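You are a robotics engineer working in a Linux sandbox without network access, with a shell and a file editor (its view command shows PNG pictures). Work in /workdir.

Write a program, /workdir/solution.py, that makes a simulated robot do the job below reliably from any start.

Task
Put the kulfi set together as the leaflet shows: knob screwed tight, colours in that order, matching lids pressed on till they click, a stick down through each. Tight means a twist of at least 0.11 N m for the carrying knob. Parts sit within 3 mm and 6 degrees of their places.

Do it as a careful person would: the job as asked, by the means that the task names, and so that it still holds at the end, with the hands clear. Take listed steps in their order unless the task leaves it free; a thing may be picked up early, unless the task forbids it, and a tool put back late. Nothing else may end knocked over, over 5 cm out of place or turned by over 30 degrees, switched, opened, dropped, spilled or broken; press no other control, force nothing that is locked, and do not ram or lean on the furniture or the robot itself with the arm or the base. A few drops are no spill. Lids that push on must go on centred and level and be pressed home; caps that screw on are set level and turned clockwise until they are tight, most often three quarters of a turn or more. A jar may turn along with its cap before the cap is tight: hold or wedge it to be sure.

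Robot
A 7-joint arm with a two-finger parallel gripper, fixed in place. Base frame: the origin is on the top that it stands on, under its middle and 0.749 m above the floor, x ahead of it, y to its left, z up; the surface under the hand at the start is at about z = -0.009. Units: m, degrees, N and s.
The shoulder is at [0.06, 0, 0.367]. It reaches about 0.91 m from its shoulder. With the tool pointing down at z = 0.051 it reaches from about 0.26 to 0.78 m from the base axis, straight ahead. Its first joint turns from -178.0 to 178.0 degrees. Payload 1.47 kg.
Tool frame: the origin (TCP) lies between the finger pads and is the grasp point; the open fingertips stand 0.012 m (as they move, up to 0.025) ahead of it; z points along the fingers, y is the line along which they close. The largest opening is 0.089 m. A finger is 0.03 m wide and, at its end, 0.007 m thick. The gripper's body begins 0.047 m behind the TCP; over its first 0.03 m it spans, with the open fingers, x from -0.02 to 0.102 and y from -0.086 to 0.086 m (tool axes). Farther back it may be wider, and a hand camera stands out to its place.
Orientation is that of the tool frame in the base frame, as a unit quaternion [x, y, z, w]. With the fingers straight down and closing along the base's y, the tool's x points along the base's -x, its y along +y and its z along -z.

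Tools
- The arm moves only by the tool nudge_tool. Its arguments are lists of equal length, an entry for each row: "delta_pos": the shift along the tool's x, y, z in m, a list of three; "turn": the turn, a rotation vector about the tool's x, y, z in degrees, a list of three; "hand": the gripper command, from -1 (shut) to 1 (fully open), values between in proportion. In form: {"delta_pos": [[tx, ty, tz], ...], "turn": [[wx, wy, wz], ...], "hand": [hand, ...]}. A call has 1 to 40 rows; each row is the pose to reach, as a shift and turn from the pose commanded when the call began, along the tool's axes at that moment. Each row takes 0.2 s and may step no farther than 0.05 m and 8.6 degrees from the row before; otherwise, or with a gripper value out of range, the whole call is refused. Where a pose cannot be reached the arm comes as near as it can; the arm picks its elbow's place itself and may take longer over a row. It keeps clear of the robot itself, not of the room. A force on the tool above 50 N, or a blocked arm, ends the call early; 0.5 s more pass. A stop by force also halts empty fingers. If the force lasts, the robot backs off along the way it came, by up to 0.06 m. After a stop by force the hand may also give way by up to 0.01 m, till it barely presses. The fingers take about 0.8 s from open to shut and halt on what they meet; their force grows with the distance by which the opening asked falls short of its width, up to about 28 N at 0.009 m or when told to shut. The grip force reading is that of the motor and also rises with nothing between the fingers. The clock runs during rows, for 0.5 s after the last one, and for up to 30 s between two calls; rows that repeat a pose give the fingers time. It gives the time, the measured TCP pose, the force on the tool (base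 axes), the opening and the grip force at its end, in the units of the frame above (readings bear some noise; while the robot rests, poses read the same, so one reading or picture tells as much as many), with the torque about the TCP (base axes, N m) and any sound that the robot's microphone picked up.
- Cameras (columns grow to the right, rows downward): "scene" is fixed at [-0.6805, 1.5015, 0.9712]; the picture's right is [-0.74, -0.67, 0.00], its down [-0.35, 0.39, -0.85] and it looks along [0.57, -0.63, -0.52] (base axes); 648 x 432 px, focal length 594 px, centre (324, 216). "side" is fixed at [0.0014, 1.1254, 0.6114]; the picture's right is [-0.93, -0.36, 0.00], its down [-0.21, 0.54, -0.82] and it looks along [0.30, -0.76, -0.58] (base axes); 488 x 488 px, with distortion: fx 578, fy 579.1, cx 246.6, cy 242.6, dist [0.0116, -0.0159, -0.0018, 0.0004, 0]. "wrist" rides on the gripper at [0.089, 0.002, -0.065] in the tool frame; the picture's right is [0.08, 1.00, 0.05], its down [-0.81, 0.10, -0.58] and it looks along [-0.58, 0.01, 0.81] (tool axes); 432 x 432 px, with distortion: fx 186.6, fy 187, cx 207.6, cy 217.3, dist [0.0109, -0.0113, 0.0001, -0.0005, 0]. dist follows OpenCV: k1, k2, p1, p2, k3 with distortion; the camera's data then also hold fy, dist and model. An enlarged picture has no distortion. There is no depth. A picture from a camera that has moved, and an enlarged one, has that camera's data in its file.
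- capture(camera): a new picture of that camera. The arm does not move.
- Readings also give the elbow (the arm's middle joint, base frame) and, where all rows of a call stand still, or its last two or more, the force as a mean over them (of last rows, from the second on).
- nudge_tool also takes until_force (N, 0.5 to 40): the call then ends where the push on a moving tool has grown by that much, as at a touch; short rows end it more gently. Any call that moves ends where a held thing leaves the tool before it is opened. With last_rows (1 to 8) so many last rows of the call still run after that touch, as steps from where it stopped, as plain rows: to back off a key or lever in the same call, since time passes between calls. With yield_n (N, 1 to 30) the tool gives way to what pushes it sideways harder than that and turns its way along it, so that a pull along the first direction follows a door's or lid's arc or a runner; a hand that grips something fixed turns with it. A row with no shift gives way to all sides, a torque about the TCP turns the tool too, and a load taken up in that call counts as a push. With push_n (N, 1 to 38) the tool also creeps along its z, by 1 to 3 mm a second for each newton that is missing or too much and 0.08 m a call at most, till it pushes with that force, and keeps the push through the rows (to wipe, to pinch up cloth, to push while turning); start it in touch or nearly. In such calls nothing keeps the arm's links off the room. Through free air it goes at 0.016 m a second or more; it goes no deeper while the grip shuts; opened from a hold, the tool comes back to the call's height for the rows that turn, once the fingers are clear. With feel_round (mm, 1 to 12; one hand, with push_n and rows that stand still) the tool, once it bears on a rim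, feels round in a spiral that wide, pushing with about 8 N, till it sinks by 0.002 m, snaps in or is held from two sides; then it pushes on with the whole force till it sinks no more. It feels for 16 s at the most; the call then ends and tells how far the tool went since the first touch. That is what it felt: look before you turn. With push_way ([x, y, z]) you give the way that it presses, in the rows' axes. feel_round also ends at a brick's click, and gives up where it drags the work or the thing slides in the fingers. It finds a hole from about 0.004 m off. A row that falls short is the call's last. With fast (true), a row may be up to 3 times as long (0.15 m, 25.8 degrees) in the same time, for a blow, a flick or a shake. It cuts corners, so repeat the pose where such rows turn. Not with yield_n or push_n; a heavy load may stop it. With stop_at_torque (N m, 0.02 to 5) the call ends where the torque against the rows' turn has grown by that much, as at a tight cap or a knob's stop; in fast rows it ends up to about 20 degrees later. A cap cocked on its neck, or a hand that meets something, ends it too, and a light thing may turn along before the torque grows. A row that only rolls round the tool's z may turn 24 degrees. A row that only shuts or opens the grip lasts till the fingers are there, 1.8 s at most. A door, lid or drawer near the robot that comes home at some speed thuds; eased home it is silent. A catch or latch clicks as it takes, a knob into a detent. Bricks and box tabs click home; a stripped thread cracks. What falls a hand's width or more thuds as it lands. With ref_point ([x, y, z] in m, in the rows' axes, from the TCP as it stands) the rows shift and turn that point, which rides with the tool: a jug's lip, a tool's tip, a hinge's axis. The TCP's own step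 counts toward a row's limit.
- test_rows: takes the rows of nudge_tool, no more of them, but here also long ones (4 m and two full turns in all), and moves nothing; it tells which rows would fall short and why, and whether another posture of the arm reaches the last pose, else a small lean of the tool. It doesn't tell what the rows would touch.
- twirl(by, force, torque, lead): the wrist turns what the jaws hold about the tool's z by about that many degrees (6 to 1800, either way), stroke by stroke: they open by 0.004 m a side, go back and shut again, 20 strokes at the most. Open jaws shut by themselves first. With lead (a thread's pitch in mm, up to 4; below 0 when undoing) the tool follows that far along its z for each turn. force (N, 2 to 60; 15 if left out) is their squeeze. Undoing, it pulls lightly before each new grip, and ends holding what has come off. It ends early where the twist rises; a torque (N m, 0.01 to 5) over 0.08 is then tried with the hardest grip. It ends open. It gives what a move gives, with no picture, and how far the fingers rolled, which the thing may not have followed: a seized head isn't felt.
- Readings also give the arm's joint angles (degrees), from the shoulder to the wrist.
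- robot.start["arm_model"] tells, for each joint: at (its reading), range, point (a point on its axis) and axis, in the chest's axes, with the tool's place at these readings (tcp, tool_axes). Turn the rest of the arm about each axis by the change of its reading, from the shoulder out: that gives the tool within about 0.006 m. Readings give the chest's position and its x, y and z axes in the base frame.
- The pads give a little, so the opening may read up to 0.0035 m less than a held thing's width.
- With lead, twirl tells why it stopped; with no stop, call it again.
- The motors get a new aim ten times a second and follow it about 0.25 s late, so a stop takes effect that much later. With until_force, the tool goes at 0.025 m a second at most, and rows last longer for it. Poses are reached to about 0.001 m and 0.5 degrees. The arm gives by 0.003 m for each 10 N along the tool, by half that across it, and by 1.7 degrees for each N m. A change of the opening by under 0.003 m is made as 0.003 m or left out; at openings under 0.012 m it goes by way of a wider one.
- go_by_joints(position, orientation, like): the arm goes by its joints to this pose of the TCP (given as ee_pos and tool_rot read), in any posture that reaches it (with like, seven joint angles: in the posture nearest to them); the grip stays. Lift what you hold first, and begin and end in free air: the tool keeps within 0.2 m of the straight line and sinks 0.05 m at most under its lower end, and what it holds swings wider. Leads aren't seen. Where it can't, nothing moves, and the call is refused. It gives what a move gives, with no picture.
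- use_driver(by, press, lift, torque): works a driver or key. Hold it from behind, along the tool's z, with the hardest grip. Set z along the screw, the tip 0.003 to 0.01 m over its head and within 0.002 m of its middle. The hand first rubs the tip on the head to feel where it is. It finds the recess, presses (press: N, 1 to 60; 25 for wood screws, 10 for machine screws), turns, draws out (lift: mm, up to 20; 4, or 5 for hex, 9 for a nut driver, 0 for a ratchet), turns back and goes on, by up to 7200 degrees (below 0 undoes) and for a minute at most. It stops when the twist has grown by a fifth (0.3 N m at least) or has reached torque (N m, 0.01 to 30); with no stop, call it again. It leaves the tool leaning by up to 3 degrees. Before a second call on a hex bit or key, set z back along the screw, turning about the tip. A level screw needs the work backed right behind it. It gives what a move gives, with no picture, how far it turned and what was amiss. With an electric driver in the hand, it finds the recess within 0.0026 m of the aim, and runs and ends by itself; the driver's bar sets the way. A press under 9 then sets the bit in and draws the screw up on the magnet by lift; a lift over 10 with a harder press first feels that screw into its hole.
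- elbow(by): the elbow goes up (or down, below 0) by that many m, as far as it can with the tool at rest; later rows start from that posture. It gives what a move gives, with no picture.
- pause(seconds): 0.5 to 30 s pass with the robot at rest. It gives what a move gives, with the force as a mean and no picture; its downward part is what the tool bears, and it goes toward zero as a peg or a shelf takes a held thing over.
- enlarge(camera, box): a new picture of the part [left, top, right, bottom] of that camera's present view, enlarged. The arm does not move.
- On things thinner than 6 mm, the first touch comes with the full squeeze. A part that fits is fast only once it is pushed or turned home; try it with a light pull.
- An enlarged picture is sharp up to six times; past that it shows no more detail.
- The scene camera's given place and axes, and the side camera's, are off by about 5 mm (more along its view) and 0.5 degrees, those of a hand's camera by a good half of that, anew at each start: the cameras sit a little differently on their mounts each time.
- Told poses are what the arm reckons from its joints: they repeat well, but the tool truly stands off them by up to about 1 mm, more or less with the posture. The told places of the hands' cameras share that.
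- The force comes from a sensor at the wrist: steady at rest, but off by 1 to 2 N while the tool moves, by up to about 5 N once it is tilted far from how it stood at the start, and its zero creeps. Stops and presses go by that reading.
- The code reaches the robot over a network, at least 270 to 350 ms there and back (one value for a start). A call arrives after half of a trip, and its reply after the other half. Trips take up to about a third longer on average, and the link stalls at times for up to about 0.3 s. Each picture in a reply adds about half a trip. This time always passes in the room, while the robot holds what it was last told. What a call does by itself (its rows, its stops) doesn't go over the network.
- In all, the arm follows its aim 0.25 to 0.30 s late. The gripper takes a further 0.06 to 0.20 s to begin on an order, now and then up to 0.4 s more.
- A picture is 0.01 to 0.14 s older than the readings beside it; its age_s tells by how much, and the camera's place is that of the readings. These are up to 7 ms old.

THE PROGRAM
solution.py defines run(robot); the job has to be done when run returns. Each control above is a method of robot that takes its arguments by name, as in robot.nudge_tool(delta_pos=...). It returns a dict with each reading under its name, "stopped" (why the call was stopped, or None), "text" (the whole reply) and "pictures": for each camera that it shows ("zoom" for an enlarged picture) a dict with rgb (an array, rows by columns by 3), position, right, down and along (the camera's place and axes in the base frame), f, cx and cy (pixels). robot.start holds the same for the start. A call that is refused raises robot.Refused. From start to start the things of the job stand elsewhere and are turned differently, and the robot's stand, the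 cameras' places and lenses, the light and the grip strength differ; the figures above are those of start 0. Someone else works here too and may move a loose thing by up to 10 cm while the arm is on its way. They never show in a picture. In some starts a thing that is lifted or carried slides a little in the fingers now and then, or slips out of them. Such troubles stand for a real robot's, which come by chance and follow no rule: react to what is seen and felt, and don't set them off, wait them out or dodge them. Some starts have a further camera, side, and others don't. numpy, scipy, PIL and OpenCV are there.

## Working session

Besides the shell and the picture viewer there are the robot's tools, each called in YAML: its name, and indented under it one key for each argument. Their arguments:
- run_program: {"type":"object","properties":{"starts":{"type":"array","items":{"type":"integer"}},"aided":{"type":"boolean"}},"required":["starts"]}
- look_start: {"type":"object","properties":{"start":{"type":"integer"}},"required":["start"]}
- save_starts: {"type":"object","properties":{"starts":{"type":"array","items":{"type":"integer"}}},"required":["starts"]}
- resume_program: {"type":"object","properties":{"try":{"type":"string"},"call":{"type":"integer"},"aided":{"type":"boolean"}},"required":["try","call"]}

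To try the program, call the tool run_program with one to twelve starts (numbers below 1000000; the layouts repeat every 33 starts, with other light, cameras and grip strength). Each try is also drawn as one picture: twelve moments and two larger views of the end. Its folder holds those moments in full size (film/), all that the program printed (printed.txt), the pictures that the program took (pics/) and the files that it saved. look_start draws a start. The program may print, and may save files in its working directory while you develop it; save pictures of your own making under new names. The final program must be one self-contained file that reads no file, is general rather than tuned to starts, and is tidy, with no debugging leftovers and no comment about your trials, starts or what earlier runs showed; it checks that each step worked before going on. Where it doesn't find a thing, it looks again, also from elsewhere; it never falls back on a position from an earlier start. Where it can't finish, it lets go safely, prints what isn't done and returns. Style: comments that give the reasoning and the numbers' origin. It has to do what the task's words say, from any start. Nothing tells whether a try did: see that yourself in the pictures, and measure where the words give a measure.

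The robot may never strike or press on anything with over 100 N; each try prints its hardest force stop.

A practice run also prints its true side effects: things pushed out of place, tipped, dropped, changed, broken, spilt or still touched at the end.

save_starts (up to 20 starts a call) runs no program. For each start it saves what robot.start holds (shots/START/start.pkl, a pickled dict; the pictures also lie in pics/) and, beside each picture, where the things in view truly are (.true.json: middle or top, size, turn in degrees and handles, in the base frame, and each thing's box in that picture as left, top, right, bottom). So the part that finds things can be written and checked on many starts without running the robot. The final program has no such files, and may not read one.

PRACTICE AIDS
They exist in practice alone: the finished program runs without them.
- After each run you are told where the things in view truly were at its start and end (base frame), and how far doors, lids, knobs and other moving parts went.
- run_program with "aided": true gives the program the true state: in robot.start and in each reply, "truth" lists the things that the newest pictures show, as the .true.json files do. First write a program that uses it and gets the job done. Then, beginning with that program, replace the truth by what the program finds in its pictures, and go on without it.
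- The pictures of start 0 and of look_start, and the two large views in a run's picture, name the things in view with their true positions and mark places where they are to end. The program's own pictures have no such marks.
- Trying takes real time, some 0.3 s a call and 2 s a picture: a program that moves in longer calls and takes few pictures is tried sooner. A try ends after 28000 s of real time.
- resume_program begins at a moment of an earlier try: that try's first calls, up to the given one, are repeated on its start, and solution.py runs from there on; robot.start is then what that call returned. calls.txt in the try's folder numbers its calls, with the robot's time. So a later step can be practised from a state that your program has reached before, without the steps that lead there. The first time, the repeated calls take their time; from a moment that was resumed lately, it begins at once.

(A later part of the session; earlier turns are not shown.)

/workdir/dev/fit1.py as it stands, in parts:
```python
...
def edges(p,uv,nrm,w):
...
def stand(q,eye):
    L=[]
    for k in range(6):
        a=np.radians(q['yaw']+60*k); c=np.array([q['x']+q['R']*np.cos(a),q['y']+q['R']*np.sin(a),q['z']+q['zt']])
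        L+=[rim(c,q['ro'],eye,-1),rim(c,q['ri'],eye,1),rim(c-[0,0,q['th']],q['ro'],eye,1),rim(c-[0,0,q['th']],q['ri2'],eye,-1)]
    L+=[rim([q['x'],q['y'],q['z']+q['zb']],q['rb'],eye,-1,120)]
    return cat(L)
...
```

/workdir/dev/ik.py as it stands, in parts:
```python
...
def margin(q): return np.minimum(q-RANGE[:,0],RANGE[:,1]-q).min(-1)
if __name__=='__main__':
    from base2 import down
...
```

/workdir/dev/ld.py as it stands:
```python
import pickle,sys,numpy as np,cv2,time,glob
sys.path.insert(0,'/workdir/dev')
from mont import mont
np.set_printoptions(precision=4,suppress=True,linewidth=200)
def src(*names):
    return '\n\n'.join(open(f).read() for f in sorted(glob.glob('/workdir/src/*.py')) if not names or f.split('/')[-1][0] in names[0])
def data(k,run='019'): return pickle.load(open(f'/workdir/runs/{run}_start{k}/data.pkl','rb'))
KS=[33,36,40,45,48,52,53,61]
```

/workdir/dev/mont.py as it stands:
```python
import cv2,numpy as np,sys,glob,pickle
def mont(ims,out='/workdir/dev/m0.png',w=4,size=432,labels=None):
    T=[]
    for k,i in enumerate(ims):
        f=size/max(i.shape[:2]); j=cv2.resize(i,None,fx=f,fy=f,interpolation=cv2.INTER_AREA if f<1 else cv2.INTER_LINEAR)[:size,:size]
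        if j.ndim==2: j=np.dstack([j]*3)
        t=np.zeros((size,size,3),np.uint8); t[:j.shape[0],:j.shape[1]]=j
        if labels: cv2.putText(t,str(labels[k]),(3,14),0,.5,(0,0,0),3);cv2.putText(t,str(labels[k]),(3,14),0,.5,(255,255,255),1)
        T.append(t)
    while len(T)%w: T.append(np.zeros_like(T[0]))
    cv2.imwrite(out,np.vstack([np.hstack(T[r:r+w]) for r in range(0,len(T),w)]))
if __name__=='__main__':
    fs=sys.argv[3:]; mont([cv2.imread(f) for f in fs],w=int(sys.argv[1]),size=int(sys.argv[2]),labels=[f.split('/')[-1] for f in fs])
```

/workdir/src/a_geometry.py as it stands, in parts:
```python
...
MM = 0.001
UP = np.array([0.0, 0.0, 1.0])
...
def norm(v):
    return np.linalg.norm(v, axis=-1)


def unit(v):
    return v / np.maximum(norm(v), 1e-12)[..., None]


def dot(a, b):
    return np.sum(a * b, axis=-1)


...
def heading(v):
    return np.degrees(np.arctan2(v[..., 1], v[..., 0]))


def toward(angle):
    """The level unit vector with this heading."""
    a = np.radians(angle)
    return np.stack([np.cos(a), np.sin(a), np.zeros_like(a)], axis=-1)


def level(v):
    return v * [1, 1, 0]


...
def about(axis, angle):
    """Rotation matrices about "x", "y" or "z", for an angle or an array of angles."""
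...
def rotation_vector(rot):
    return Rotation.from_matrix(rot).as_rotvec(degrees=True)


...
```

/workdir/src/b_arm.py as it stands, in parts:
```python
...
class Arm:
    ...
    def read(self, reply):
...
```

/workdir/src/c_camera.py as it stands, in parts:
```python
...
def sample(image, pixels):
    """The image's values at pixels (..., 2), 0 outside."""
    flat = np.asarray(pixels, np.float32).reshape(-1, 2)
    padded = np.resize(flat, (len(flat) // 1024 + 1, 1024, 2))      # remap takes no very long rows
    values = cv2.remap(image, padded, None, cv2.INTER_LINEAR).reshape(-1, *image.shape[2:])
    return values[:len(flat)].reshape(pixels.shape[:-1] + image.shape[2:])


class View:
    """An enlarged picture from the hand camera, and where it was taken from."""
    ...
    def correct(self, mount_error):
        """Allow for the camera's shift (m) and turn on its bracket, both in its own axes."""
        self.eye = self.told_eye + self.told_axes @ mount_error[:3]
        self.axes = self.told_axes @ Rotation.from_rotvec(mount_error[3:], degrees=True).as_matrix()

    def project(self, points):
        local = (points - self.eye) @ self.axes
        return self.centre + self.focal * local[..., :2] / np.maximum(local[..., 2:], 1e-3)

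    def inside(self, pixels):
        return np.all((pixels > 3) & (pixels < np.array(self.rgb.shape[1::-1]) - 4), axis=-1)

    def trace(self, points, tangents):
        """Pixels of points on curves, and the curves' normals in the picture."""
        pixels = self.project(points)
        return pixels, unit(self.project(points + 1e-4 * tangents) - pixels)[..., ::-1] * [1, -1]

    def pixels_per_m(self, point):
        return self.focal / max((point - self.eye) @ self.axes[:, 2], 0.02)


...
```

View /workdir/dev/m0.png

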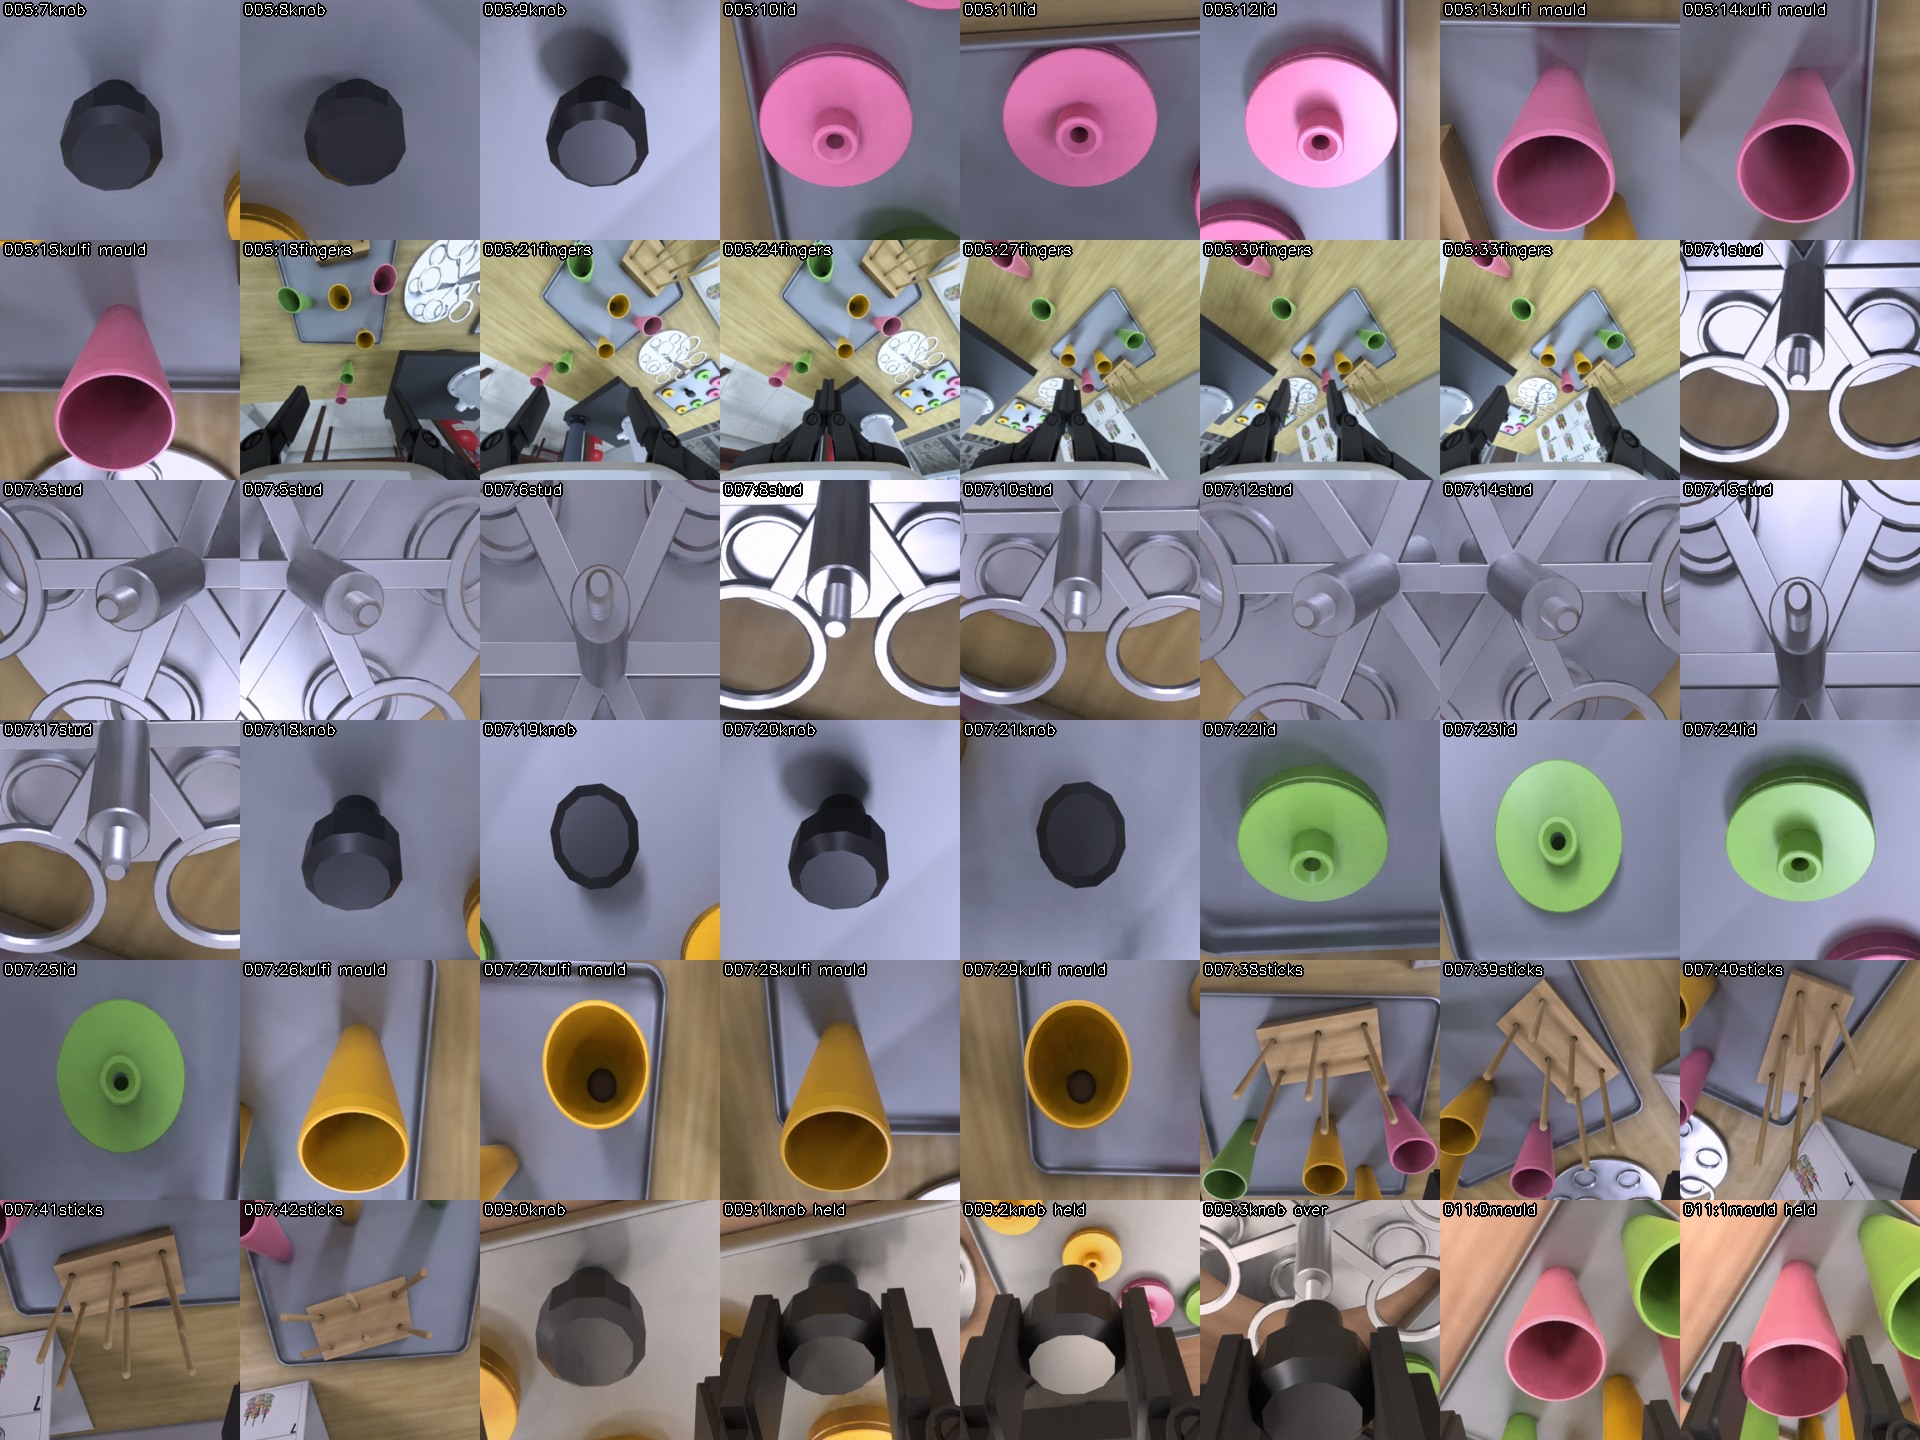

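```bash
cd /workdir && cat > src/d_shapes.py <<'E'
# --------------------------------------------------------------------------------------- shapes

# Which part of a rim shows: where a face with this normal (outward, upward) is turned to the eye.
WHOLE, NEAR, FAR = (0, 1), (1, 0), (-1, 0)


@dataclass
class Shape:
    """A thing at scale 1, in mm from the middle of its foot."""
    rims: list = ()         # level circles: (x, y, z), radius, the part that shows
    cones: list = ()        # sides of the upright body: radius and height at either end
    lines: list = ()        # straight edges: their two ends

    def outline(self, eye):
        """Points on the edges that show from `eye`, and the edges' directions there."""
        points, tangents = [np.empty((0, 3))], [np.empty((0, 3))]
        for centre, radius, (outward, upward) in self.rims:
            spokes = toward(np.linspace(0, 360, int(10 * radius ** 0.5), endpoint=False))
            rim = centre + radius * spokes
            shows = dot(eye - rim, outward * spokes + upward * UP) > 0
            points.append(rim[shows])
            tangents.append(np.cross(UP, spokes[shows]))
        lines = [np.array(ends, float) for ends in self.lines]
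        for r0, z0, r1, z1 in self.cones:
            cosine = (r0 + (r1 - r0) * (eye[2] - z0) / (z1 - z0)) / max(norm(level(eye)), 1e-6)
            if abs(cosine) < 1:
                for spoke in toward(heading(eye) + np.degrees(np.arccos(cosine)) * np.array([1, -1])):
                    lines.append((r0 * spoke + z0 * UP, r1 * spoke + z1 * UP))
        for a, b in lines:
            points.append(np.linspace(a, b, int(2 + 2 * norm(b - a) ** 0.5))[1:-1])
            tangents.append(np.broadcast_to(unit(b - a), points[-1].shape))
        return np.concatenate(points), np.concatenate(tangents)


@dataclass(eq=False)
class Thing:
    """A shape at a place."""
    shape: Shape
    foot: np.ndarray
    scale: float = 1.0
    rot: np.ndarray = field(default_factory=lambda: np.eye(3))
    colour: str = ""
    match: float = 0.0      # the share of its outline that the pictures bore out

    def point(self, local):
        return self.foot + self.scale * MM * np.asarray(local) @ self.rot.T

    def local(self, point):
        return (point - self.foot) @ self.rot / (self.scale * MM)

    def moved(self, shift, rot=np.eye(3), pivot=np.zeros(3)):
        return replace(self, foot=pivot + shift + rot @ (self.foot - pivot), rot=rot @ self.rot)


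# All measures were taken from close views.  The set comes in sizes some percent apart, all of its
# parts alike, so one scale is found from the stand.
RINGS = 64.3 * toward(np.arange(0, 360, 60))
STUD_TOP = 123.8


def ring_rims(centre):
    return [(centre + 65.8 * UP, 24.5, FAR), (centre + 65.8 * UP, 20.9, FAR), (centre + 62.3 * UP, 19.6, FAR),
            (centre + 64.3 * UP, 19.6, NEAR)]


STAND = Shape(rims=[(7.5 * UP, 89.5, WHOLE), (111.7 * UP, 6.8, WHOLE)] + sum(map(ring_rims, RINGS), []),
              cones=[(6.8, 70, 6.8, 111.7)])
KNOB = Shape(rims=[(36 * UP, 11.8, WHOLE), (31.6 * UP, 15.8, WHOLE), (18 * UP, 15.8, NEAR), (0 * UP, 9, (1, -0.4))],
             cones=[(15.8, 18, 15.8, 31.6)])
MOULD = Shape(rims=[(98 * UP, 20.2, WHOLE), (96.6 * UP, 22, FAR), (0 * UP, 13, (1, -0.1))],
              cones=[(13, 0, 22, 89)])
LID = Shape(rims=[(11 * UP, 25.5, WHOLE), (0 * UP, 25.5, NEAR), (22.7 * UP, 7.2, WHOLE), (22.7 * UP, 5.5, WHOLE)],
            cones=[(7.2, 11, 7.2, 22.7)])
STICK = Shape(rims=[(150 * UP, 2.4, FAR)], cones=[(2.4, 40, 2.4, 150)])
E
cat > src/e_fit.py <<'E'
# ------------------------------------------------------------------------- fitting to pictures

def agreement(view, points, tangents):
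    """For points on curves: near 1 where the picture has an edge along the curve, else near 0."""
    pixels, normals = view.trace(points, tangents)
    return dot(sample(view.edges, pixels), toward(2 * heading(normals))[..., :2])


def nearest_edges(view, pixels, normals, reach):
    """How far along each normal the likeliest edge within `reach` pixels lies, and if there is one."""
    steps = np.arange(-reach - 1.5, reach + 1.6, 0.5)
    profile = sample(view.smooth, pixels[:, None] + steps[:, None] * normals[:, None])
    slope = norm(profile[:, 3:] - profile[:, :-3]) / 1.5
    before, here, after = slope[:, :-2], slope[:, 1:-1], slope[:, 2:]
    steps = steps[1:-4] + 0.75
    appeal = ((here > before) & (here >= after) & (here > 2)) * here ** 0.5 * np.exp(-(steps / reach) ** 2)
    best = np.arange(len(pixels)), appeal.argmax(axis=1)
    vertex = 0.25 * (before - after)[best] / np.minimum((before - 2 * here + after)[best], -1e-6)
    return steps[best[1]] + np.clip(vertex, -0.25, 0.25), (appeal[best] > 0) & view.inside(pixels)


def fit(guess, views, shift, turn=0, scale=0, mount=0, axes=np.eye(3), pivot=None, reach=3 * MM, start=0):
    """The thing's pose that lays its outline on the pictures' edges.

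    `shift`, `turn` (both along `axes`) and `scale` tell how far off the guess may be, and `mount`
    the same for the camera's mount, which is then corrected in the views; 0 holds a value fixed.
    Edges are sought within `reach` of the outline at first, then ever more narrowly.
    """
    spread = np.concatenate([np.broadcast_to(s, n) for s, n in ((shift, 3), (turn, 3), (scale, 1), (mount, 6))])
    pivot = guess.foot if pivot is None else pivot
    free = np.eye(13)[spread > 0]

    def posed(change):
        x = change * spread
        if np.any(mount):
            for view in views:
                view.correct(x[7:])
        thing = guess.moved(axes @ x[:3], Rotation.from_rotvec(axes @ x[3:6], degrees=True).as_matrix(), pivot)
        return replace(thing, scale=guess.scale * (1 + x[6]))

    change = np.zeros(13) + start
    for narrowing in 0.7 ** np.arange(10):
        system, wanted = [np.eye(len(free))], [-free @ change]
        for view in views:
            thing = posed(change)
            points, tangents = thing.shape.outline(thing.local(view.eye))
            pixels, normals = view.trace(thing.point(points), tangents @ thing.rot.T)
            width = max(narrowing * reach * view.pixels_per_m(pivot), 2)
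            offsets, found = nearest_edges(view, pixels, normals, width)
            # An edge's error is taken as half the search's width; those far off count ever less.
            weight = found / np.hypot(width / 2, 2 * offsets)
            moves = [dot(view.project(posed(change + 0.01 * way).point(points)) - pixels, normals) for way in free]
            system.append(100 * np.transpose(moves) * weight[:, None])
            wanted.append(offsets * weight)
        change = change + np.linalg.lstsq(np.concatenate(system), np.concatenate(wanted), rcond=None)[0] @ free
    thing = posed(change)
    return replace(thing, match=np.mean([match(thing, view) for view in views]))


def match(thing, view):
    points, tangents = thing.shape.outline(thing.local(view.eye))
    return np.mean(agreement(view, thing.point(points), tangents @ thing.rot.T))


# ----------------------------------------------------------------------- searching the pictures

PLAN_STEP = 1.5 * MM        # about a pixel of the sweep's pictures


class Plan:
    """Views laid onto a level square round `middle`; what lies at that height has its true shape."""

    def __init__(self, views, middle, half):
        ticks = np.arange(-half, half, PLAN_STEP)
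        self.points = middle + np.stack(np.meshgrid(ticks, ticks, [0]), axis=-1)[:, :, 0]
        self.layers = []
        for view in views:
            pixels = view.project(self.points)
            # Steep views count most: they are the sharpest, and the least is hidden from them.
            weight = view.inside(pixels) * unit(view.eye - self.points)[..., 2] ** 4
            if weight.any():
                blur = 0.4 * PLAN_STEP * view.focal / (view.eye[2] - middle[2])
                rgb = sample(cv2.GaussianBlur(view.rgb, (0, 0), blur), pixels)
                self.layers.append((rgb, weight.astype(np.float32)))
        self.weight = sum((weight for _, weight in self.layers), np.full(self.points.shape[:2], 0.02, np.float32))
        self.edges = self.blend(edge_field)

    def blend(self, feature):
        nothing = 0 * feature(np.zeros(self.points.shape, np.uint8))
        return sum((feature(rgb) * weight[..., None] for rgb, weight in self.layers), nothing) / self.weight[..., None]

    def score(self, points, tangents):
        """How well the edges bear out this curve, when it is centred on each of the plan's points."""
        cells = np.round(points[:, 1::-1] / PLAN_STEP).astype(int)
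        half = abs(cells).max()
        kernel = np.zeros((2 * half + 1, 2 * half + 1, 2), np.float32)
        np.add.at(kernel, tuple((cells + half).T), -toward(2 * heading(tangents))[:, :2] / len(cells))
        return sum(cv2.filter2D(self.edges[..., k], -1, kernel[..., k], borderType=cv2.BORDER_CONSTANT) for k in (0, 1))

    def peaks(self, score, least):
        """Places and scores of the local maxima above `least`, the best first."""
        top = (score >= cv2.dilate(score, np.ones((21, 21)))) & (score > least)
        order = np.argsort(-score[top])
        return list(zip(self.points[top][order], score[top][order]))

    def circles(self, radii, least):
        spokes = toward(np.arange(360))
        return self.peaks(np.max([self.score(r * spokes, np.cross(UP, spokes)) for r in radii], axis=0), least)
E
cat > dev/v1.py <<'E'
from ld import *
exec(src('abcde'))
CAL={}
for k in KS:
    D=data(k); V=[View(p,np.zeros(6)) for t,p in D['views'] if t=='sweep']; T=D['truth'][0]
    t=time.time()
    P=Plan(V,np.array([.2,0,.002]),.6)
    C=P.circles(.0895*np.arange(.9,1.11,.015),.15)
    print(k,T['centre'],T['size'],T['yaw']%60,T['foot_top_z'],[(c[:2].round(3).tolist(),round(float(s),2)) for c,s in C[:3]],round(time.time()-t,1))
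    c=C[0][0]; W=sorted([v for v in V if v.inside(v.project(c))],key=lambda v:norm(v.project(c)-216))[:3]
    G=[Thing(STAND,c-.007*UP,s,about('z',y)) for s in np.arange(.9,1.11,.02) for y in range(0,60,2)]
    g=max(G,key=lambda g:sum(match(g,v) for v in W))
    s=fit(g,W,.005,(0,0,3),.03,reach=.004)
    print('  ',s.foot,round(s.scale,3),heading(s.rot[:,0]).round(1),round(s.match,2),round(time.time()-t,1))
    W=[View(p,np.zeros(6)) for t,p in D['views'] if t=='stand']
    s=fit(s,W,.005,(0,0,3),.03,mount=[.003]*3+[.3]*3,reach=.006)
    def mo(v): return np.r_[(v.eye-v.told_eye)@v.told_axes,rotation_vector(v.told_axes.T@v.axes)]
    print('  ',s.foot,round(s.scale,3),heading(s.rot[:,0]).round(1),[round(float(match(s,v)),2) for v in W],mo(W[0]),round(time.time()-t,1))
    s.foot[2]=T['foot_top_z'][0]
    s=fit(s,W,(.005,.005,.0003),(0,0,3),.03,mount=[.003]*3+[.3]*3,reach=.006)
    print('  ',s.foot,round(s.scale,3),heading(s.rot[:,0]).round(1),[round(float(match(s,v)),2) for v in W],mo(W[0]))
    print('  ',[((fit(s,[v],.005,(0,0,3)).foot-s.foot)*1000).round(1).tolist() for v in W])
    CAL[k]=(s.foot,s.scale,s.rot,mo(W[0]))
pickle.dump(CAL,open('cal.pkl','wb'))
E
cd dev && python3 v1.py
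```

```text
33 [0.291, 0.36, 0.053] [0.18, 0.18, 0.124] 16.0 [-0.009, 0.115] [([0.29, 0.355], 0.78), ([0.257, 0.142], 0.36), ([0.258, 0.058], 0.36)] 2.6
   [ 0.2896  0.3564 -0.0036] 0.988 15.3 0.68 3.8
   [ 0.2901  0.3568 -0.0059] 0.988 15.2 [0.36, 0.32, 0.31, 0.38, 0.72] [ 0.0014  0.0003  0.0013  0.236  -0.3047  0.0507] 4.0
   [ 0.2904  0.3575 -0.0092] 0.998 15.1 [0.36, 0.34, 0.39, 0.58, 0.69] [-0.0005  0.0023 -0.0011  0.3904  0.0748  0.1435]
   [[-0.1, -0.3, 0.3], [0.1, -0.2, 0.6], [0.1, 0.2, 0.4], [-1.0, 1.9, 3.2], [0.7, 0.3, 2.6]]
36 [0.26, -0.414, 0.051] [0.176, 0.176, 0.122] 32.0 [-0.009, 0.112] [([0.255, -0.413], 0.76), ([-0.061, -0.369], 0.42), ([0.08, -0.308], 0.38)] 2.6
   [ 0.256  -0.4137 -0.0101] 0.979 31.9 0.57 3.9
   [ 0.2564 -0.4138 -0.0118] 0.968 31.3 [0.36, 0.39, 0.37, 0.76, 0.75] [ 0.0016 -0.0006  0.0068  0.3676 -0.5207  0.4593] 4.1
   [ 0.2568 -0.4138 -0.0092] 0.962 31.4 [0.38, 0.39, 0.4, 0.75, 0.72] [ 0.0002  0.0007  0.0053  0.4938 -0.1554  0.3086]
   [[0.4, -0.3, 0.7], [-0.1, 0.2, -0.3], [0.4, 0.5, -1.3], [0.2, 0.3, 0.8], [0.1, -0.5, 1.6]]
40 [0.179, 0.237, 0.057] [0.177, 0.177, 0.122] 2.0 [-0.004, 0.118] [([0.177, 0.235], 0.71), ([0.327, 0.033], 0.4), ([0.374, -0.05], 0.38)] 2.7
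   [ 0.1786  0.237  -0.0012] 0.981 1.9 0.71 3.9
   [ 0.179   0.2373 -0.0041] 0.981 2.1 [0.71, 0.74, 0.76, 0.71, 0.71] [-0.0006  0.0006  0.0015  0.1067  0.1935 -0.0799] 4.1
   [ 0.179   0.2373 -0.0041] 0.981 2.1 [0.71, 0.74, 0.76, 0.71, 0.71] [-0.0007  0.0007  0.0014  0.1153  0.1948 -0.0777]
   [[-0.0, 0.1, -0.1], [-0.1, 0.0, -0.0], [0.1, 0.0, -0.1], [-0.0, 0.0, 0.1], [-0.0, -0.1, 0.1]]
45 [0.298, -0.367, 0.059] [0.177, 0.177, 0.122] 15.0 [-0.002, 0.12] [([0.297, -0.371], 0.8), ([0.051, -0.249], 0.37), ([-0.051, -0.222], 0.35)] 2.2
   [ 0.2983 -0.3718 -0.0091] 0.99 14.5 0.56 3.5
   [ 0.2982 -0.3709 -0.006 ] 0.986 14.4 [0.36, 0.23, 0.35, 0.44, 0.54] [ 0.0005  0.0004 -0.0021 -0.0721 -0.2573  0.0383] 3.7
   [ 0.2978 -0.3701 -0.0019] 0.999 13.9 [0.35, 0.31, 0.42, 0.78, 0.58] [ 0.0026  0.0016 -0.007  -0.0239 -0.8359  0.4597]
   [[-0.0, -0.1, 0.5], [-0.1, 0.2, -0.5], [-0.1, -0.2, -0.3], [-0.5, 0.1, -0.5], [1.0, 0.6, -3.2]]
48 [0.281, 0.042, 0.054] [0.184, 0.184, 0.127] 2.0 [-0.009, 0.117] [([0.281, 0.039], 0.61), ([0.158, -0.293], 0.36), ([0.258, -0.237], 0.34)] 2.4
   [ 0.2814  0.0383 -0.0068] 0.985 2.1 0.45 3.6
   [ 0.281   0.0388 -0.004 ] 0.958 1.1 [0.3, 0.32, 0.36, 0.82, 0.42] [ 0.0011 -0.0014  0.0078  0.0965 -0.4749  0.8121] 3.9
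   [ 0.2809  0.0392 -0.0089] 0.955 1.4 [0.29, 0.23, 0.32, 0.41, 0.39] [-0.0008 -0.0023  0.0031 -0.1782  0.1477 -0.2703]
   [[0.1, 0.2, 0.4], [0.0, -0.1, 0.7], [-0.1, 0.2, 1.1], [0.1, 0.2, 1.2], [-0.3, 0.1, 0.9]]
52 [0.285, 0.168, 0.059] [0.174, 0.174, 0.12] 20.0 [-0.001, 0.119] [([0.279, 0.171], 0.68), ([0.287, -0.149], 0.31), ([0.297, -0.06], 0.3)] 2.3
   [ 0.2806  0.171  -0.0003] 0.967 20.1 0.63 3.5
   [ 0.2807  0.1705 -0.0037] 0.986 19.9 [0.11, 0.1, 0.22, 0.78, 0.32] [ 0.0009  0.0001 -0.0054 -0.1954 -0.1544  0.1927] 3.7
   [ 0.2808  0.1704 -0.0012] 0.98 20.3 [0.1, 0.09, 0.21, 0.5, 0.28] [ 0.     -0.0004  0.0001 -0.1065  0.1676 -0.3619]
   [[0.0, -0.1, -0.6], [0.0, -0.0, -0.1], [0.3, 0.0, -0.4], [0.4, -0.5, -3.6], [-0.1, -0.3, -0.3]]
53 [0.248, 0.107, 0.064] [0.194, 0.194, 0.134] 36.0 [-0.003, 0.13] [([0.242, 0.109], 0.63), ([0.341, -0.2], 0.38), ([0.269, -0.216], 0.36)] 2.4
   [ 0.243   0.1099 -0.001 ] 1.09 35.8 0.64 3.7
   [ 0.2434  0.1089 -0.0051] 1.1 35.7 [0.32, 0.2, 0.25, 0.8] [ 0.0012 -0.0018 -0.0007 -0.1503 -0.1178  0.0259] 3.9
   [ 0.244   0.1083 -0.0032] 1.088 35.3 [0.35, 0.21, 0.26, 0.8] [ 0.0004 -0.0015  0.002  -0.0809 -0.1141  0.3129]
   [[0.2, -0.1, -1.3], [-0.0, -0.1, -1.2], [0.1, -0.4, -0.1], [-0.0, -0.0, 0.0]]
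61 [0.269, 0.196, 0.055] [0.166, 0.166, 0.115] 26.0 [-0.002, 0.112] [([0.264, 0.196], 0.73), ([0.222, -0.03], 0.33), ([0.299, -0.138], 0.32)] 2.6
   [ 0.265   0.1975 -0.0003] 0.918 26.4 0.7 3.9
   [ 0.2651  0.1974 -0.0039] 0.92 26.0 [0.18, 0.18, 0.25, 0.77, 0.39] [ 0.0013 -0.0008  0.0004 -0.1621 -0.1833  0.273 ] 4.1
   [ 0.2655  0.1972 -0.0022] 0.91 25.8 [0.21, 0.21, 0.26, 0.77, 0.39] [ 0.0018 -0.0001  0.0022 -0.0595 -0.2555  0.377 ]
   [[0.5, -0.1, -1.1], [0.3, 0.0, -0.1], [-0.2, -0.3, -2.1], [-0.0, -0.0, 0.0], [0.0, 0.4, -0.4]]
```

```bash
cd /workdir/dev && cat > v1.py <<'E'
from ld import *
exec(src('abcde'))
CAL={}
def mo(v): return np.r_[(v.eye-v.told_eye)@v.told_axes,rotation_vector(v.told_axes.T@v.axes)]
for k in KS:
    D=data(k); T=D['truth'][0]
    s=Thing(STAND,np.r_[T['centre'][:2],T['foot_top_z'][0]],T['size'][0]/.18,about('z',T['yaw']))
    W=[View(p,np.zeros(6)) for t,p in D['views'] if t=='stand']
    F=[]
    for v in W:
        c,sc=Plan([v],s.point(7.5*UP),.12).circles([.0895*s.scale],.1)[0]
        f=fit(replace(s,foot=c-.0075*s.scale*UP),[v],.004,(0,0,1),reach=.004); F.append(f)
    print(k,[(((f.foot-s.foot)*1000).round(1).tolist(),round(float(f.match),2)) for f in F])
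    A=np.concatenate([np.c_[np.eye(3),-v.told_axes] for v in W]+[np.c_[np.zeros((3,3)),.2*np.eye(3)]]); b=np.r_[np.ravel([f.foot for f in F]),0,0,0]
    x=np.linalg.lstsq(A,b,rcond=None)[0]
    s=fit(replace(s,foot=x[:3]),W,.005,(0,0,3),.03,mount=[.003]*3+[.3]*3,reach=.002,start=np.r_[np.zeros(7),x[3:]/.003,0,0,0])
    print('  ',T['centre'][:2],T['foot_top_z'][0],s.foot,round(s.scale,3),[round(float(match(s,v)),2) for v in W],mo(W[0]))
    print('  ',[((fit(s,[v],.005,(0,0,3)).foot-s.foot)*1000).round(1).tolist() for v in W])
    CAL[k]=(s.foot,s.scale,s.rot,mo(W[0]))
pickle.dump(CAL,open('cal.pkl','wb'))
E
python3 v1.py
```

```text
33 [([2.1, 0.9, 0.0], 0.78), ([1.0, 1.6, 1.0], 0.79), ([-1.4, 1.3, 1.0], 0.84), ([-1.4, -0.7, 0.9], 0.8), ([0.5, -2.2, -0.0], 0.79)]
   [0.291, 0.36] -0.009 [ 0.291   0.3601 -0.0078] 0.992 [0.78, 0.79, 0.84, 0.8, 0.78] [ 0.0002  0.001   0.0024  0.2676  0.3549 -0.179 ]
   [[-0.1, 0.0, -0.1], [-0.0, 0.0, -0.0], [0.1, 0.1, 0.2], [0.1, 0.0, 0.0], [-0.0, -0.1, -0.1]]
36 [([-0.3, -2.6, 0.1], 0.76), ([0.5, -0.9, 0.5], 0.77), ([-0.5, 1.4, 0.7], 0.8), ([-2.7, 0.7, 0.8], 0.76), ([-3.7, -1.2, -0.3], 0.75)]
   [0.26, -0.414] -0.009 [ 0.2586 -0.4145 -0.0085] 0.975 [0.76, 0.77, 0.8, 0.77, 0.75] [ 0.0011 -0.0005  0.0005  0.215   0.2064 -0.3133]
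   [[-0.0, 0.0, 0.1], [0.0, 0.0, -0.1], [0.0, 0.0, 0.0], [0.1, -0.0, 0.2], [-0.0, 0.0, -0.2]]
40 [([0.5, 0.3, 0.1], 0.71), ([0.6, 0.3, 0.3], 0.73), ([0.1, 0.9, 0.0], 0.76), ([-0.7, 0.6, 0.4], 0.73), ([-0.2, -0.3, 0.2], 0.71)]
   [0.179, 0.237] -0.004 [ 0.179   0.2373 -0.0042] 0.981 [0.71, 0.73, 0.75, 0.72, 0.71] [-0.0007  0.0006  0.0015  0.1066  0.1985 -0.0688]
   [[-0.0, 0.1, -0.0], [-0.1, 0.0, 0.0], [0.1, -0.0, -0.1], [-0.0, -0.0, 0.1], [-0.0, -0.1, 0.1]]
45 [([1.7, 2.1, -3.5], 0.76), ([-0.2, 3.0, -2.3], 0.7), ([-3.3, 0.4, -2.8], 0.75), ([-1.4, -3.0, -2.4], 0.79), ([2.0, -2.5, -3.4], 0.75)]
   [0.298, -0.367] -0.002 [ 0.298  -0.3673 -0.0016] 0.979 [0.76, 0.7, 0.76, 0.79, 0.75] [-0.0017 -0.0007 -0.002   0.0516 -0.0731 -0.2888]
   [[-0.1, -0.0, 0.0], [0.0, 0.1, 0.1], [-0.0, -0.0, -0.2], [0.0, 0.0, -0.0], [-0.0, -0.1, 0.1]]
48 [([2.9, 7.0, 0.8], 0.37), ([-4.4, 2.4, -1.0], 0.47), ([-6.8, -2.0, -5.6], 0.77), ([-1.4, -1.8, 1.1], 0.47), ([2.1, -0.7, -0.1], 0.44)]
   [0.281, 0.042] -0.009 [ 0.2796  0.0425 -0.0143] 1.024 [0.5, 0.58, 0.65, 0.58, 0.58] [-0.0013 -0.0061 -0.0005 -0.2192  0.0781 -0.1972]
   [[0.9, -0.9, -4.1], [0.1, 0.7, -2.7], [-1.3, -0.9, -2.9], [0.4, -1.9, -2.0], [0.6, -0.7, -3.9]]
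52 [([5.0, -5.3, -1.5], 0.69), ([6.3, 0.7, -2.3], 0.72), ([1.1, 5.4, -2.5], 0.75), ([-4.6, 1.7, -2.1], 0.78), ([-4.7, -3.6, -1.5], 0.73)]
   [0.285, 0.168] -0.001 [ 0.2858  0.1677 -0.0003] 0.961 [0.7, 0.71, 0.75, 0.77, 0.73] [ 0.0041  0.0034  0.001  -0.1097  0.1462 -0.043 ]
   [[0.0, -0.1, 0.0], [-0.0, 0.0, -0.1], [-0.1, -0.0, 0.0], [-0.0, 0.1, 0.0], [0.1, 0.0, -0.0]]
53 [([-0.1, -2.7, 5.9], 0.79), ([3.7, -1.9, 5.2], 0.78), ([3.2, 3.7, 4.7], 0.81), ([-3.8, 1.0, 5.9], 0.8)]
   [0.248, 0.107] -0.003 [ 0.2477  0.1076 -0.0018] 1.072 [0.79, 0.77, 0.8, 0.8] [ 0.002   0.0006  0.0071 -0.0804 -0.1543  0.1692]
   [[0.0, 0.1, 0.1], [0.0, 0.0, 0.1], [-0.0, -0.1, -0.2], [-0.1, -0.0, -0.0]]
61 [([3.8, -3.4, -1.5], 0.76), ([4.2, 1.9, -1.9], 0.73), ([-0.5, 5.2, -2.3], 0.73), ([-4.5, 1.0, -2.0], 0.77), ([-4.1, -2.8, -1.7], 0.76)]
   [0.269, 0.196] -0.002 [ 0.269   0.1963 -0.0016] 0.917 [0.76, 0.73, 0.72, 0.77, 0.76] [ 0.0037  0.002   0.0006 -0.2529 -0.0526  0.2854]
   [[-0.0, -0.2, 0.1], [-0.0, -0.0, 0.1], [-0.0, 0.3, 0.1], [0.0, -0.0, -0.0], [0.1, 0.0, -0.1]]
```

```bash
cd /workdir/dev && cat > v2.py <<'E'
from ld import *
S=src('abcde')
exec(S)
CAL=pickle.load(open('cal.pkl','rb'))
W={k:[View(p,CAL[k][3]) for t,p in data(k)['views'] if t=='stand'] for k in KS if k!=48}
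def test(name,reach=.005):
    rng=np.random.default_rng(0); ok=[];t=time.time(); E=[]
    for k in W:
        s=Thing(STAND,*CAL[k][:3])
        for v in W[k]:
            for i in range(4):
                d=rng.normal(size=3)*[.003,.003,.004]
                f=fit(replace(s,foot=s.foot+d),[v],.004,(0,0,1),reach=reach); e=norm(f.foot-s.foot); ok.append(e<.0008); E.append(e)
    print(name,np.mean(ok),np.median(np.array(E)[ok])*1000,(time.time()-t)/len(ok))
test('now'); test('now 8',.008)
def mk(soft,pw):
  def nearest_edges(view, pixels, normals, reach):
    steps = np.arange(-reach - 1.5, reach + 1.6, 0.5)
    profile = sample(view.smooth, pixels[:, None] + steps[:, None] * normals[:, None])
    slope = norm(profile[:, 3:] - profile[:, :-3]) / 1.5
    before, here, after = slope[:, :-2], slope[:, 1:-1], slope[:, 2:]
    steps = steps[1:-4] + 0.75 + np.clip(0.25 * (before - after) / np.minimum(before - 2 * here + after, -1e-6),-.25,.25)
    al = dot(sample(view.edges, pixels[:, None] + steps[..., None] * normals[:, None]),toward(2 * heading(normals))[:,None, :2])
    appeal = ((here > before) & (here >= after) & (al>.15)) * al * here ** pw * np.exp(-(steps / reach) ** 2)
    if soft: return dot(appeal,steps)/(appeal.sum(1)+1e-9),appeal.any(1)&view.inside(pixels)
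    return steps[np.arange(len(steps)),appeal.argmax(1)],appeal.any(1)&view.inside(pixels)
  return nearest_edges
for wt in ['2 * offsets','offsets']:
  exec(S.replace('2 * offsets',wt))
  for soft in (0,1):
    for pw in (0,.5):
        nearest_edges=mk(soft,pw); test((wt,soft,pw),.008)
E
python3 v2.py
```

```text
now 0.22058823529411764 0.13442143701174702 0.026349725092158598
now 8 0.41911764705882354 0.12912404012192338 0.02742504547624027
('2 * offsets', 0, 0) 0.49264705882352944 0.12617864177186122 0.03623478728182176
('2 * offsets', 0, 0.5) 0.6102941176470589 0.12983615866927192 0.037061989307403564
('2 * offsets', 1, 0) 0.4632352941176471 0.21774950777567484 0.03734452408902785
('2 * offsets', 1, 0.5) 0.5514705882352942 0.2035480635747901 0.036414886222166175
('offsets', 0, 0) 0.7279411764705882 0.13206100319139494 0.037088096141815186
('offsets', 0, 0.5) 0.7720588235294118 0.1394506157591539 0.03600279548588921
('offsets', 1, 0) 0.7647058823529411 0.1533899466785387 0.03532392137190875
('offsets', 1, 0.5) 0.8161764705882353 0.15568197419809893 0.032610763521755445
```

```bash
cd /workdir/dev && python3 - <<'E'
s=open('v2.py').read()
s=s[:s.index("for wt in")].replace("test('now'); test('now 8',.008)","")
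s+='''
for wt,nr in [('np.hypot(width / 2, offsets/2)','0.7 ** np.arange(10)'),('np.hypot(width / 2, offsets)','0.8 ** np.arange(14)'),('np.hypot(width / 2, offsets/2)','0.8 ** np.arange(14)')]:
  exec(S.replace('np.hypot(width / 2, 2 * offsets)',wt).replace('0.7 ** np.arange(10)',nr))
  for soft,pw,r in [(0,.5,.008),(1,.5,.008),(1,.5,.012),(1,1,.012)]:
        nearest_edges=mk(soft,pw); test((wt,nr,soft,pw,r),r)
'''
exec(s)
E
```

```text
('np.hypot(width / 2, offsets/2)', '0.7 ** np.arange(10)', 0, 0.5, 0.008) 0.8970588235294118 0.13879786673001063 0.03364719362819896
('np.hypot(width / 2, offsets/2)', '0.7 ** np.arange(10)', 1, 0.5, 0.008) 0.8897058823529411 0.17283127107989657 0.035081423380795645
('np.hypot(width / 2, offsets/2)', '0.7 ** np.arange(10)', 1, 0.5, 0.012) 0.9779411764705882 0.17210749395855487 0.04171568155288696
('np.hypot(width / 2, offsets/2)', '0.7 ** np.arange(10)', 1, 1, 0.012) 0.9779411764705882 0.17550174986290262 0.04224559664726257
('np.hypot(width / 2, offsets)', '0.8 ** np.arange(14)', 0, 0.5, 0.008) 0.9044117647058824 0.13747404441440964 0.05114790446618024
('np.hypot(width / 2, offsets)', '0.8 ** np.arange(14)', 1, 0.5, 0.008) 0.9044117647058824 0.15535210442195765 0.04983798020026263
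('np.hypot(width / 2, offsets)', '0.8 ** np.arange(14)', 1, 0.5, 0.012) 0.9852941176470589 0.15824827345181455 0.056214862010058236
('np.hypot(width / 2, offsets)', '0.8 ** np.arange(14)', 1, 1, 0.012) 0.9852941176470589 0.1638909953204527 0.05517813037423527
('np.hypot(width / 2, offsets/2)', '0.8 ** np.arange(14)', 0, 0.5, 0.008) 0.9632352941176471 0.13680920161655616 0.046197889482273775
('np.hypot(width / 2, offsets/2)', '0.8 ** np.arange(14)', 1, 0.5, 0.008) 0.9558823529411765 0.18370625619303002 0.04692486980382134
('np.hypot(width / 2, offsets/2)', '0.8 ** np.arange(14)', 1, 0.5, 0.012) 0.9926470588235294 0.17914840589452655 0.05752329440677867
('np.hypot(width / 2, offsets/2)', '0.8 ** np.arange(14)', 1, 1, 0.012) 1.0 0.17649445346202675 0.05497753094224369
```

```bash
cd /workdir && python3 - <<'E'
s=open('src/e_fit.py').read()
a=s.index('def agreement'); b=s.index('def fit(')
s=s[:a]+'''def agreement(view, pixels, normals):
    """Near 1 where the picture has an edge with this normal, near 0 where it has none."""
    return dot(sample(view.edges, pixels), toward(2 * heading(normals))[..., :2])


def match(thing, view):
    """The share of the thing's outline that the picture bears out."""
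    points, tangents = thing.shape.outline(thing.local(view.eye))
    return np.mean(agreement(view, *view.trace(thing.point(points), tangents @ thing.rot.T)))


def nearest_edges(view, pixels, normals, reach):
    """How far along each normal the likeliest edge within `reach` pixels lies, and if there is one."""
    pixels, normals = pixels[:, None], normals[:, None]
    steps = np.arange(-reach - 1.5, reach + 1.6, 0.5)
    profile = sample(view.smooth, pixels + steps[:, None] * normals)
    slope = norm(profile[:, 3:] - profile[:, :-3])
    before, here, after = slope[:, :-2], slope[:, 1:-1], slope[:, 2:]
    vertex = (before - after) / np.minimum(before - 2 * here + after, -1e-6)
    steps = steps[1:-4] + 0.75 + 0.25 * np.clip(vertex, -1, 1)
    along = agreement(view, pixels + steps[..., None] * normals, normals)
    appeal = ((here > before) & (here >= after) & (along > 0.15)) * along * here ** 0.5 * np.exp(-(steps / reach) ** 2)
    return steps[np.arange(len(steps)), appeal.argmax(axis=1)], (appeal * view.inside(pixels)).any(axis=1)


'''+s[b:]
a=s.rindex('def match'); b=s.index('# -----',a)
s=s[:a]+s[b:]
s=s.replace('np.hypot(width / 2, 2 * offsets)','np.hypot(width / 2, 0.7 * offsets)').replace('0.7 ** np.arange(10)','0.8 ** np.arange(14)').replace('reach=3 * MM','reach=10 * MM')
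open('src/e_fit.py','w').write(s)
E
cd dev && sed -i 's/reach=.004); F/reach=.012); F/; s/reach=.002,start/reach=.005,start/' v1.py && python3 v1.py | grep -A2 '^48' && cat > v3.py <<'E'
from ld import *
exec(src('abcde'))
CAL=pickle.load(open('cal.pkl','rb'))
def draw(v,things,z=2):
    im=cv2.resize(v.rgb[...,::-1],None,fx=z,fy=z)
    for t in things:
        P,_=t.shape.outline(t.local(v.eye))
        for u in v.project(t.point(P)): 
            if abs(u).max()<1e4: cv2.circle(im,tuple(np.round((u+.5)*z-.5).astype(int)),1,(255,0,0),-1)
    return im
if __name__=='__main__':
  ims=[]
  def block(L,Wd,H,a,b,r):
    c=[(-L,-Wd,H),(L,-Wd,H),(L,Wd,H),(-L,Wd,H)]
    return Shape(rims=[(np.array([x,y,H]),r,NEAR) for x in (-a,0,a) for y in (-b,b)],lines=[(c[i],c[i-1]) for i in range(4)])
  for k in KS:
    D=data(k); W=[View(p,CAL[k][3]) for t,p in D['views'] if t=='block']; s=CAL[k][1]
    C=np.array([x['centre'] for x in D['truth'] if 'stick' in x['name']]); c=C.mean(0); c[2]=CAL[k][0][2]+.004
    W+=sorted([View(p,CAL[k][3]) for t,p in D['views'] if t=='sweep'],key=lambda v:norm(v.project(c)-216))[:2]
    q=np.array([65,32,40,45,16.5,3.7]); t=Thing(block(*q),c,s,about('z',heading(C[4]+C[5]-C[0]-C[1])))
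    t=fit(t,W,(.003,.003,.01),(0,0,3)); q[2]+=(t.foot[2]-c[2])*1000/s; t.foot[2]=c[2]
    for it in range(4):
        for j in range(6):
            ds=np.linspace(-1,1,13)*[4,2,1,.5][it]*(1 if j<3 else .3)
            q[j]+=ds[np.argmax([sum(match(replace(t,shape=block(*(q+d*np.eye(6)[j]))),v) for v in W) for d in ds])]
        t=fit(replace(t,shape=block(*q)),W,(.003,.003,.01),(0,0,3),reach=.004); q[2]+=(t.foot[2]-c[2])*1000/s; t.foot[2]=c[2]; t.shape=block(*q)
    print(k,round(s,3),q.round(1),(q*s).round(1),round(t.match,2),[x['foot_top_z'] for x in D['truth'] if 'stick' in x['name']][0],c[2].round(4)); ims.append(draw(W[0],[t]))
  mont(ims,w=4,size=480)
E
python3 v3.py
```

```text
48 [([1.1, 3.9, -7.8], 0.76), ([-4.0, 4.9, -5.4], 0.71), ([-6.7, -1.9, -5.6], 0.77), ([-0.4, -6.4, -5.4], 0.81), ([3.3, -2.6, -7.6], 0.77)]
   [0.281, 0.042] -0.009 [ 0.2804  0.0418 -0.0086] 1.016 [0.76, 0.71, 0.77, 0.82, 0.77] [-0.0007 -0.002  -0.0063  0.1905 -0.0005  0.3488]
   [[0.0, -0.0, -0.1], [-0.1, -0.1, 0.0], [0.0, 0.1, -0.0], [-0.0, -0.1, -0.0], [0.1, 0.1, 0.1]]
33 0.992 [59.3 30.9 33.5 45.2 17.2  3.6] [58.9 30.7 33.3 44.9 17.   3.6] 0.8 [-0.001, 0.149] -0.0038
36 0.975 [60.7 31.1 34.7 45.8 17.2  4.4] [59.2 30.3 33.8 44.7 16.8  4.2] 0.62 [-0.001, 0.146] -0.0044
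40 0.981 [59.  30.9 34.2 45.  17.1  3.7] [57.9 30.3 33.6 44.2 16.8  3.6] 0.85 [0.003, 0.151] -0.0002
45 0.979 [59.2 31.1 34.  45.2 17.   3.6] [57.9 30.4 33.3 44.2 16.7  3.6] 0.79 [0.006, 0.153] 0.0023
48 1.016 [59.1 30.9 33.9 45.2 17.   3.6] [60.1 31.4 34.4 45.9 17.3  3.7] 0.83 [-0.001, 0.152] -0.0046
52 0.96 [59.4 31.2 33.2 45.2 17.2  3.4] [57.1 29.9 31.9 43.4 16.5  3.3] 0.73 [0.008, 0.152] 0.0037
53 1.074 [59.2 31.  33.8 45.4 17.1  3.8] [63.5 33.3 36.3 48.7 18.3  4. ] 0.75 [0.005, 0.167] 0.0021
61 0.917 [59.4 31.2 33.8 45.4 17.2  3.6] [54.5 28.6 31.  41.6 15.8  3.3] 0.86 [0.006, 0.144] 0.0022
```

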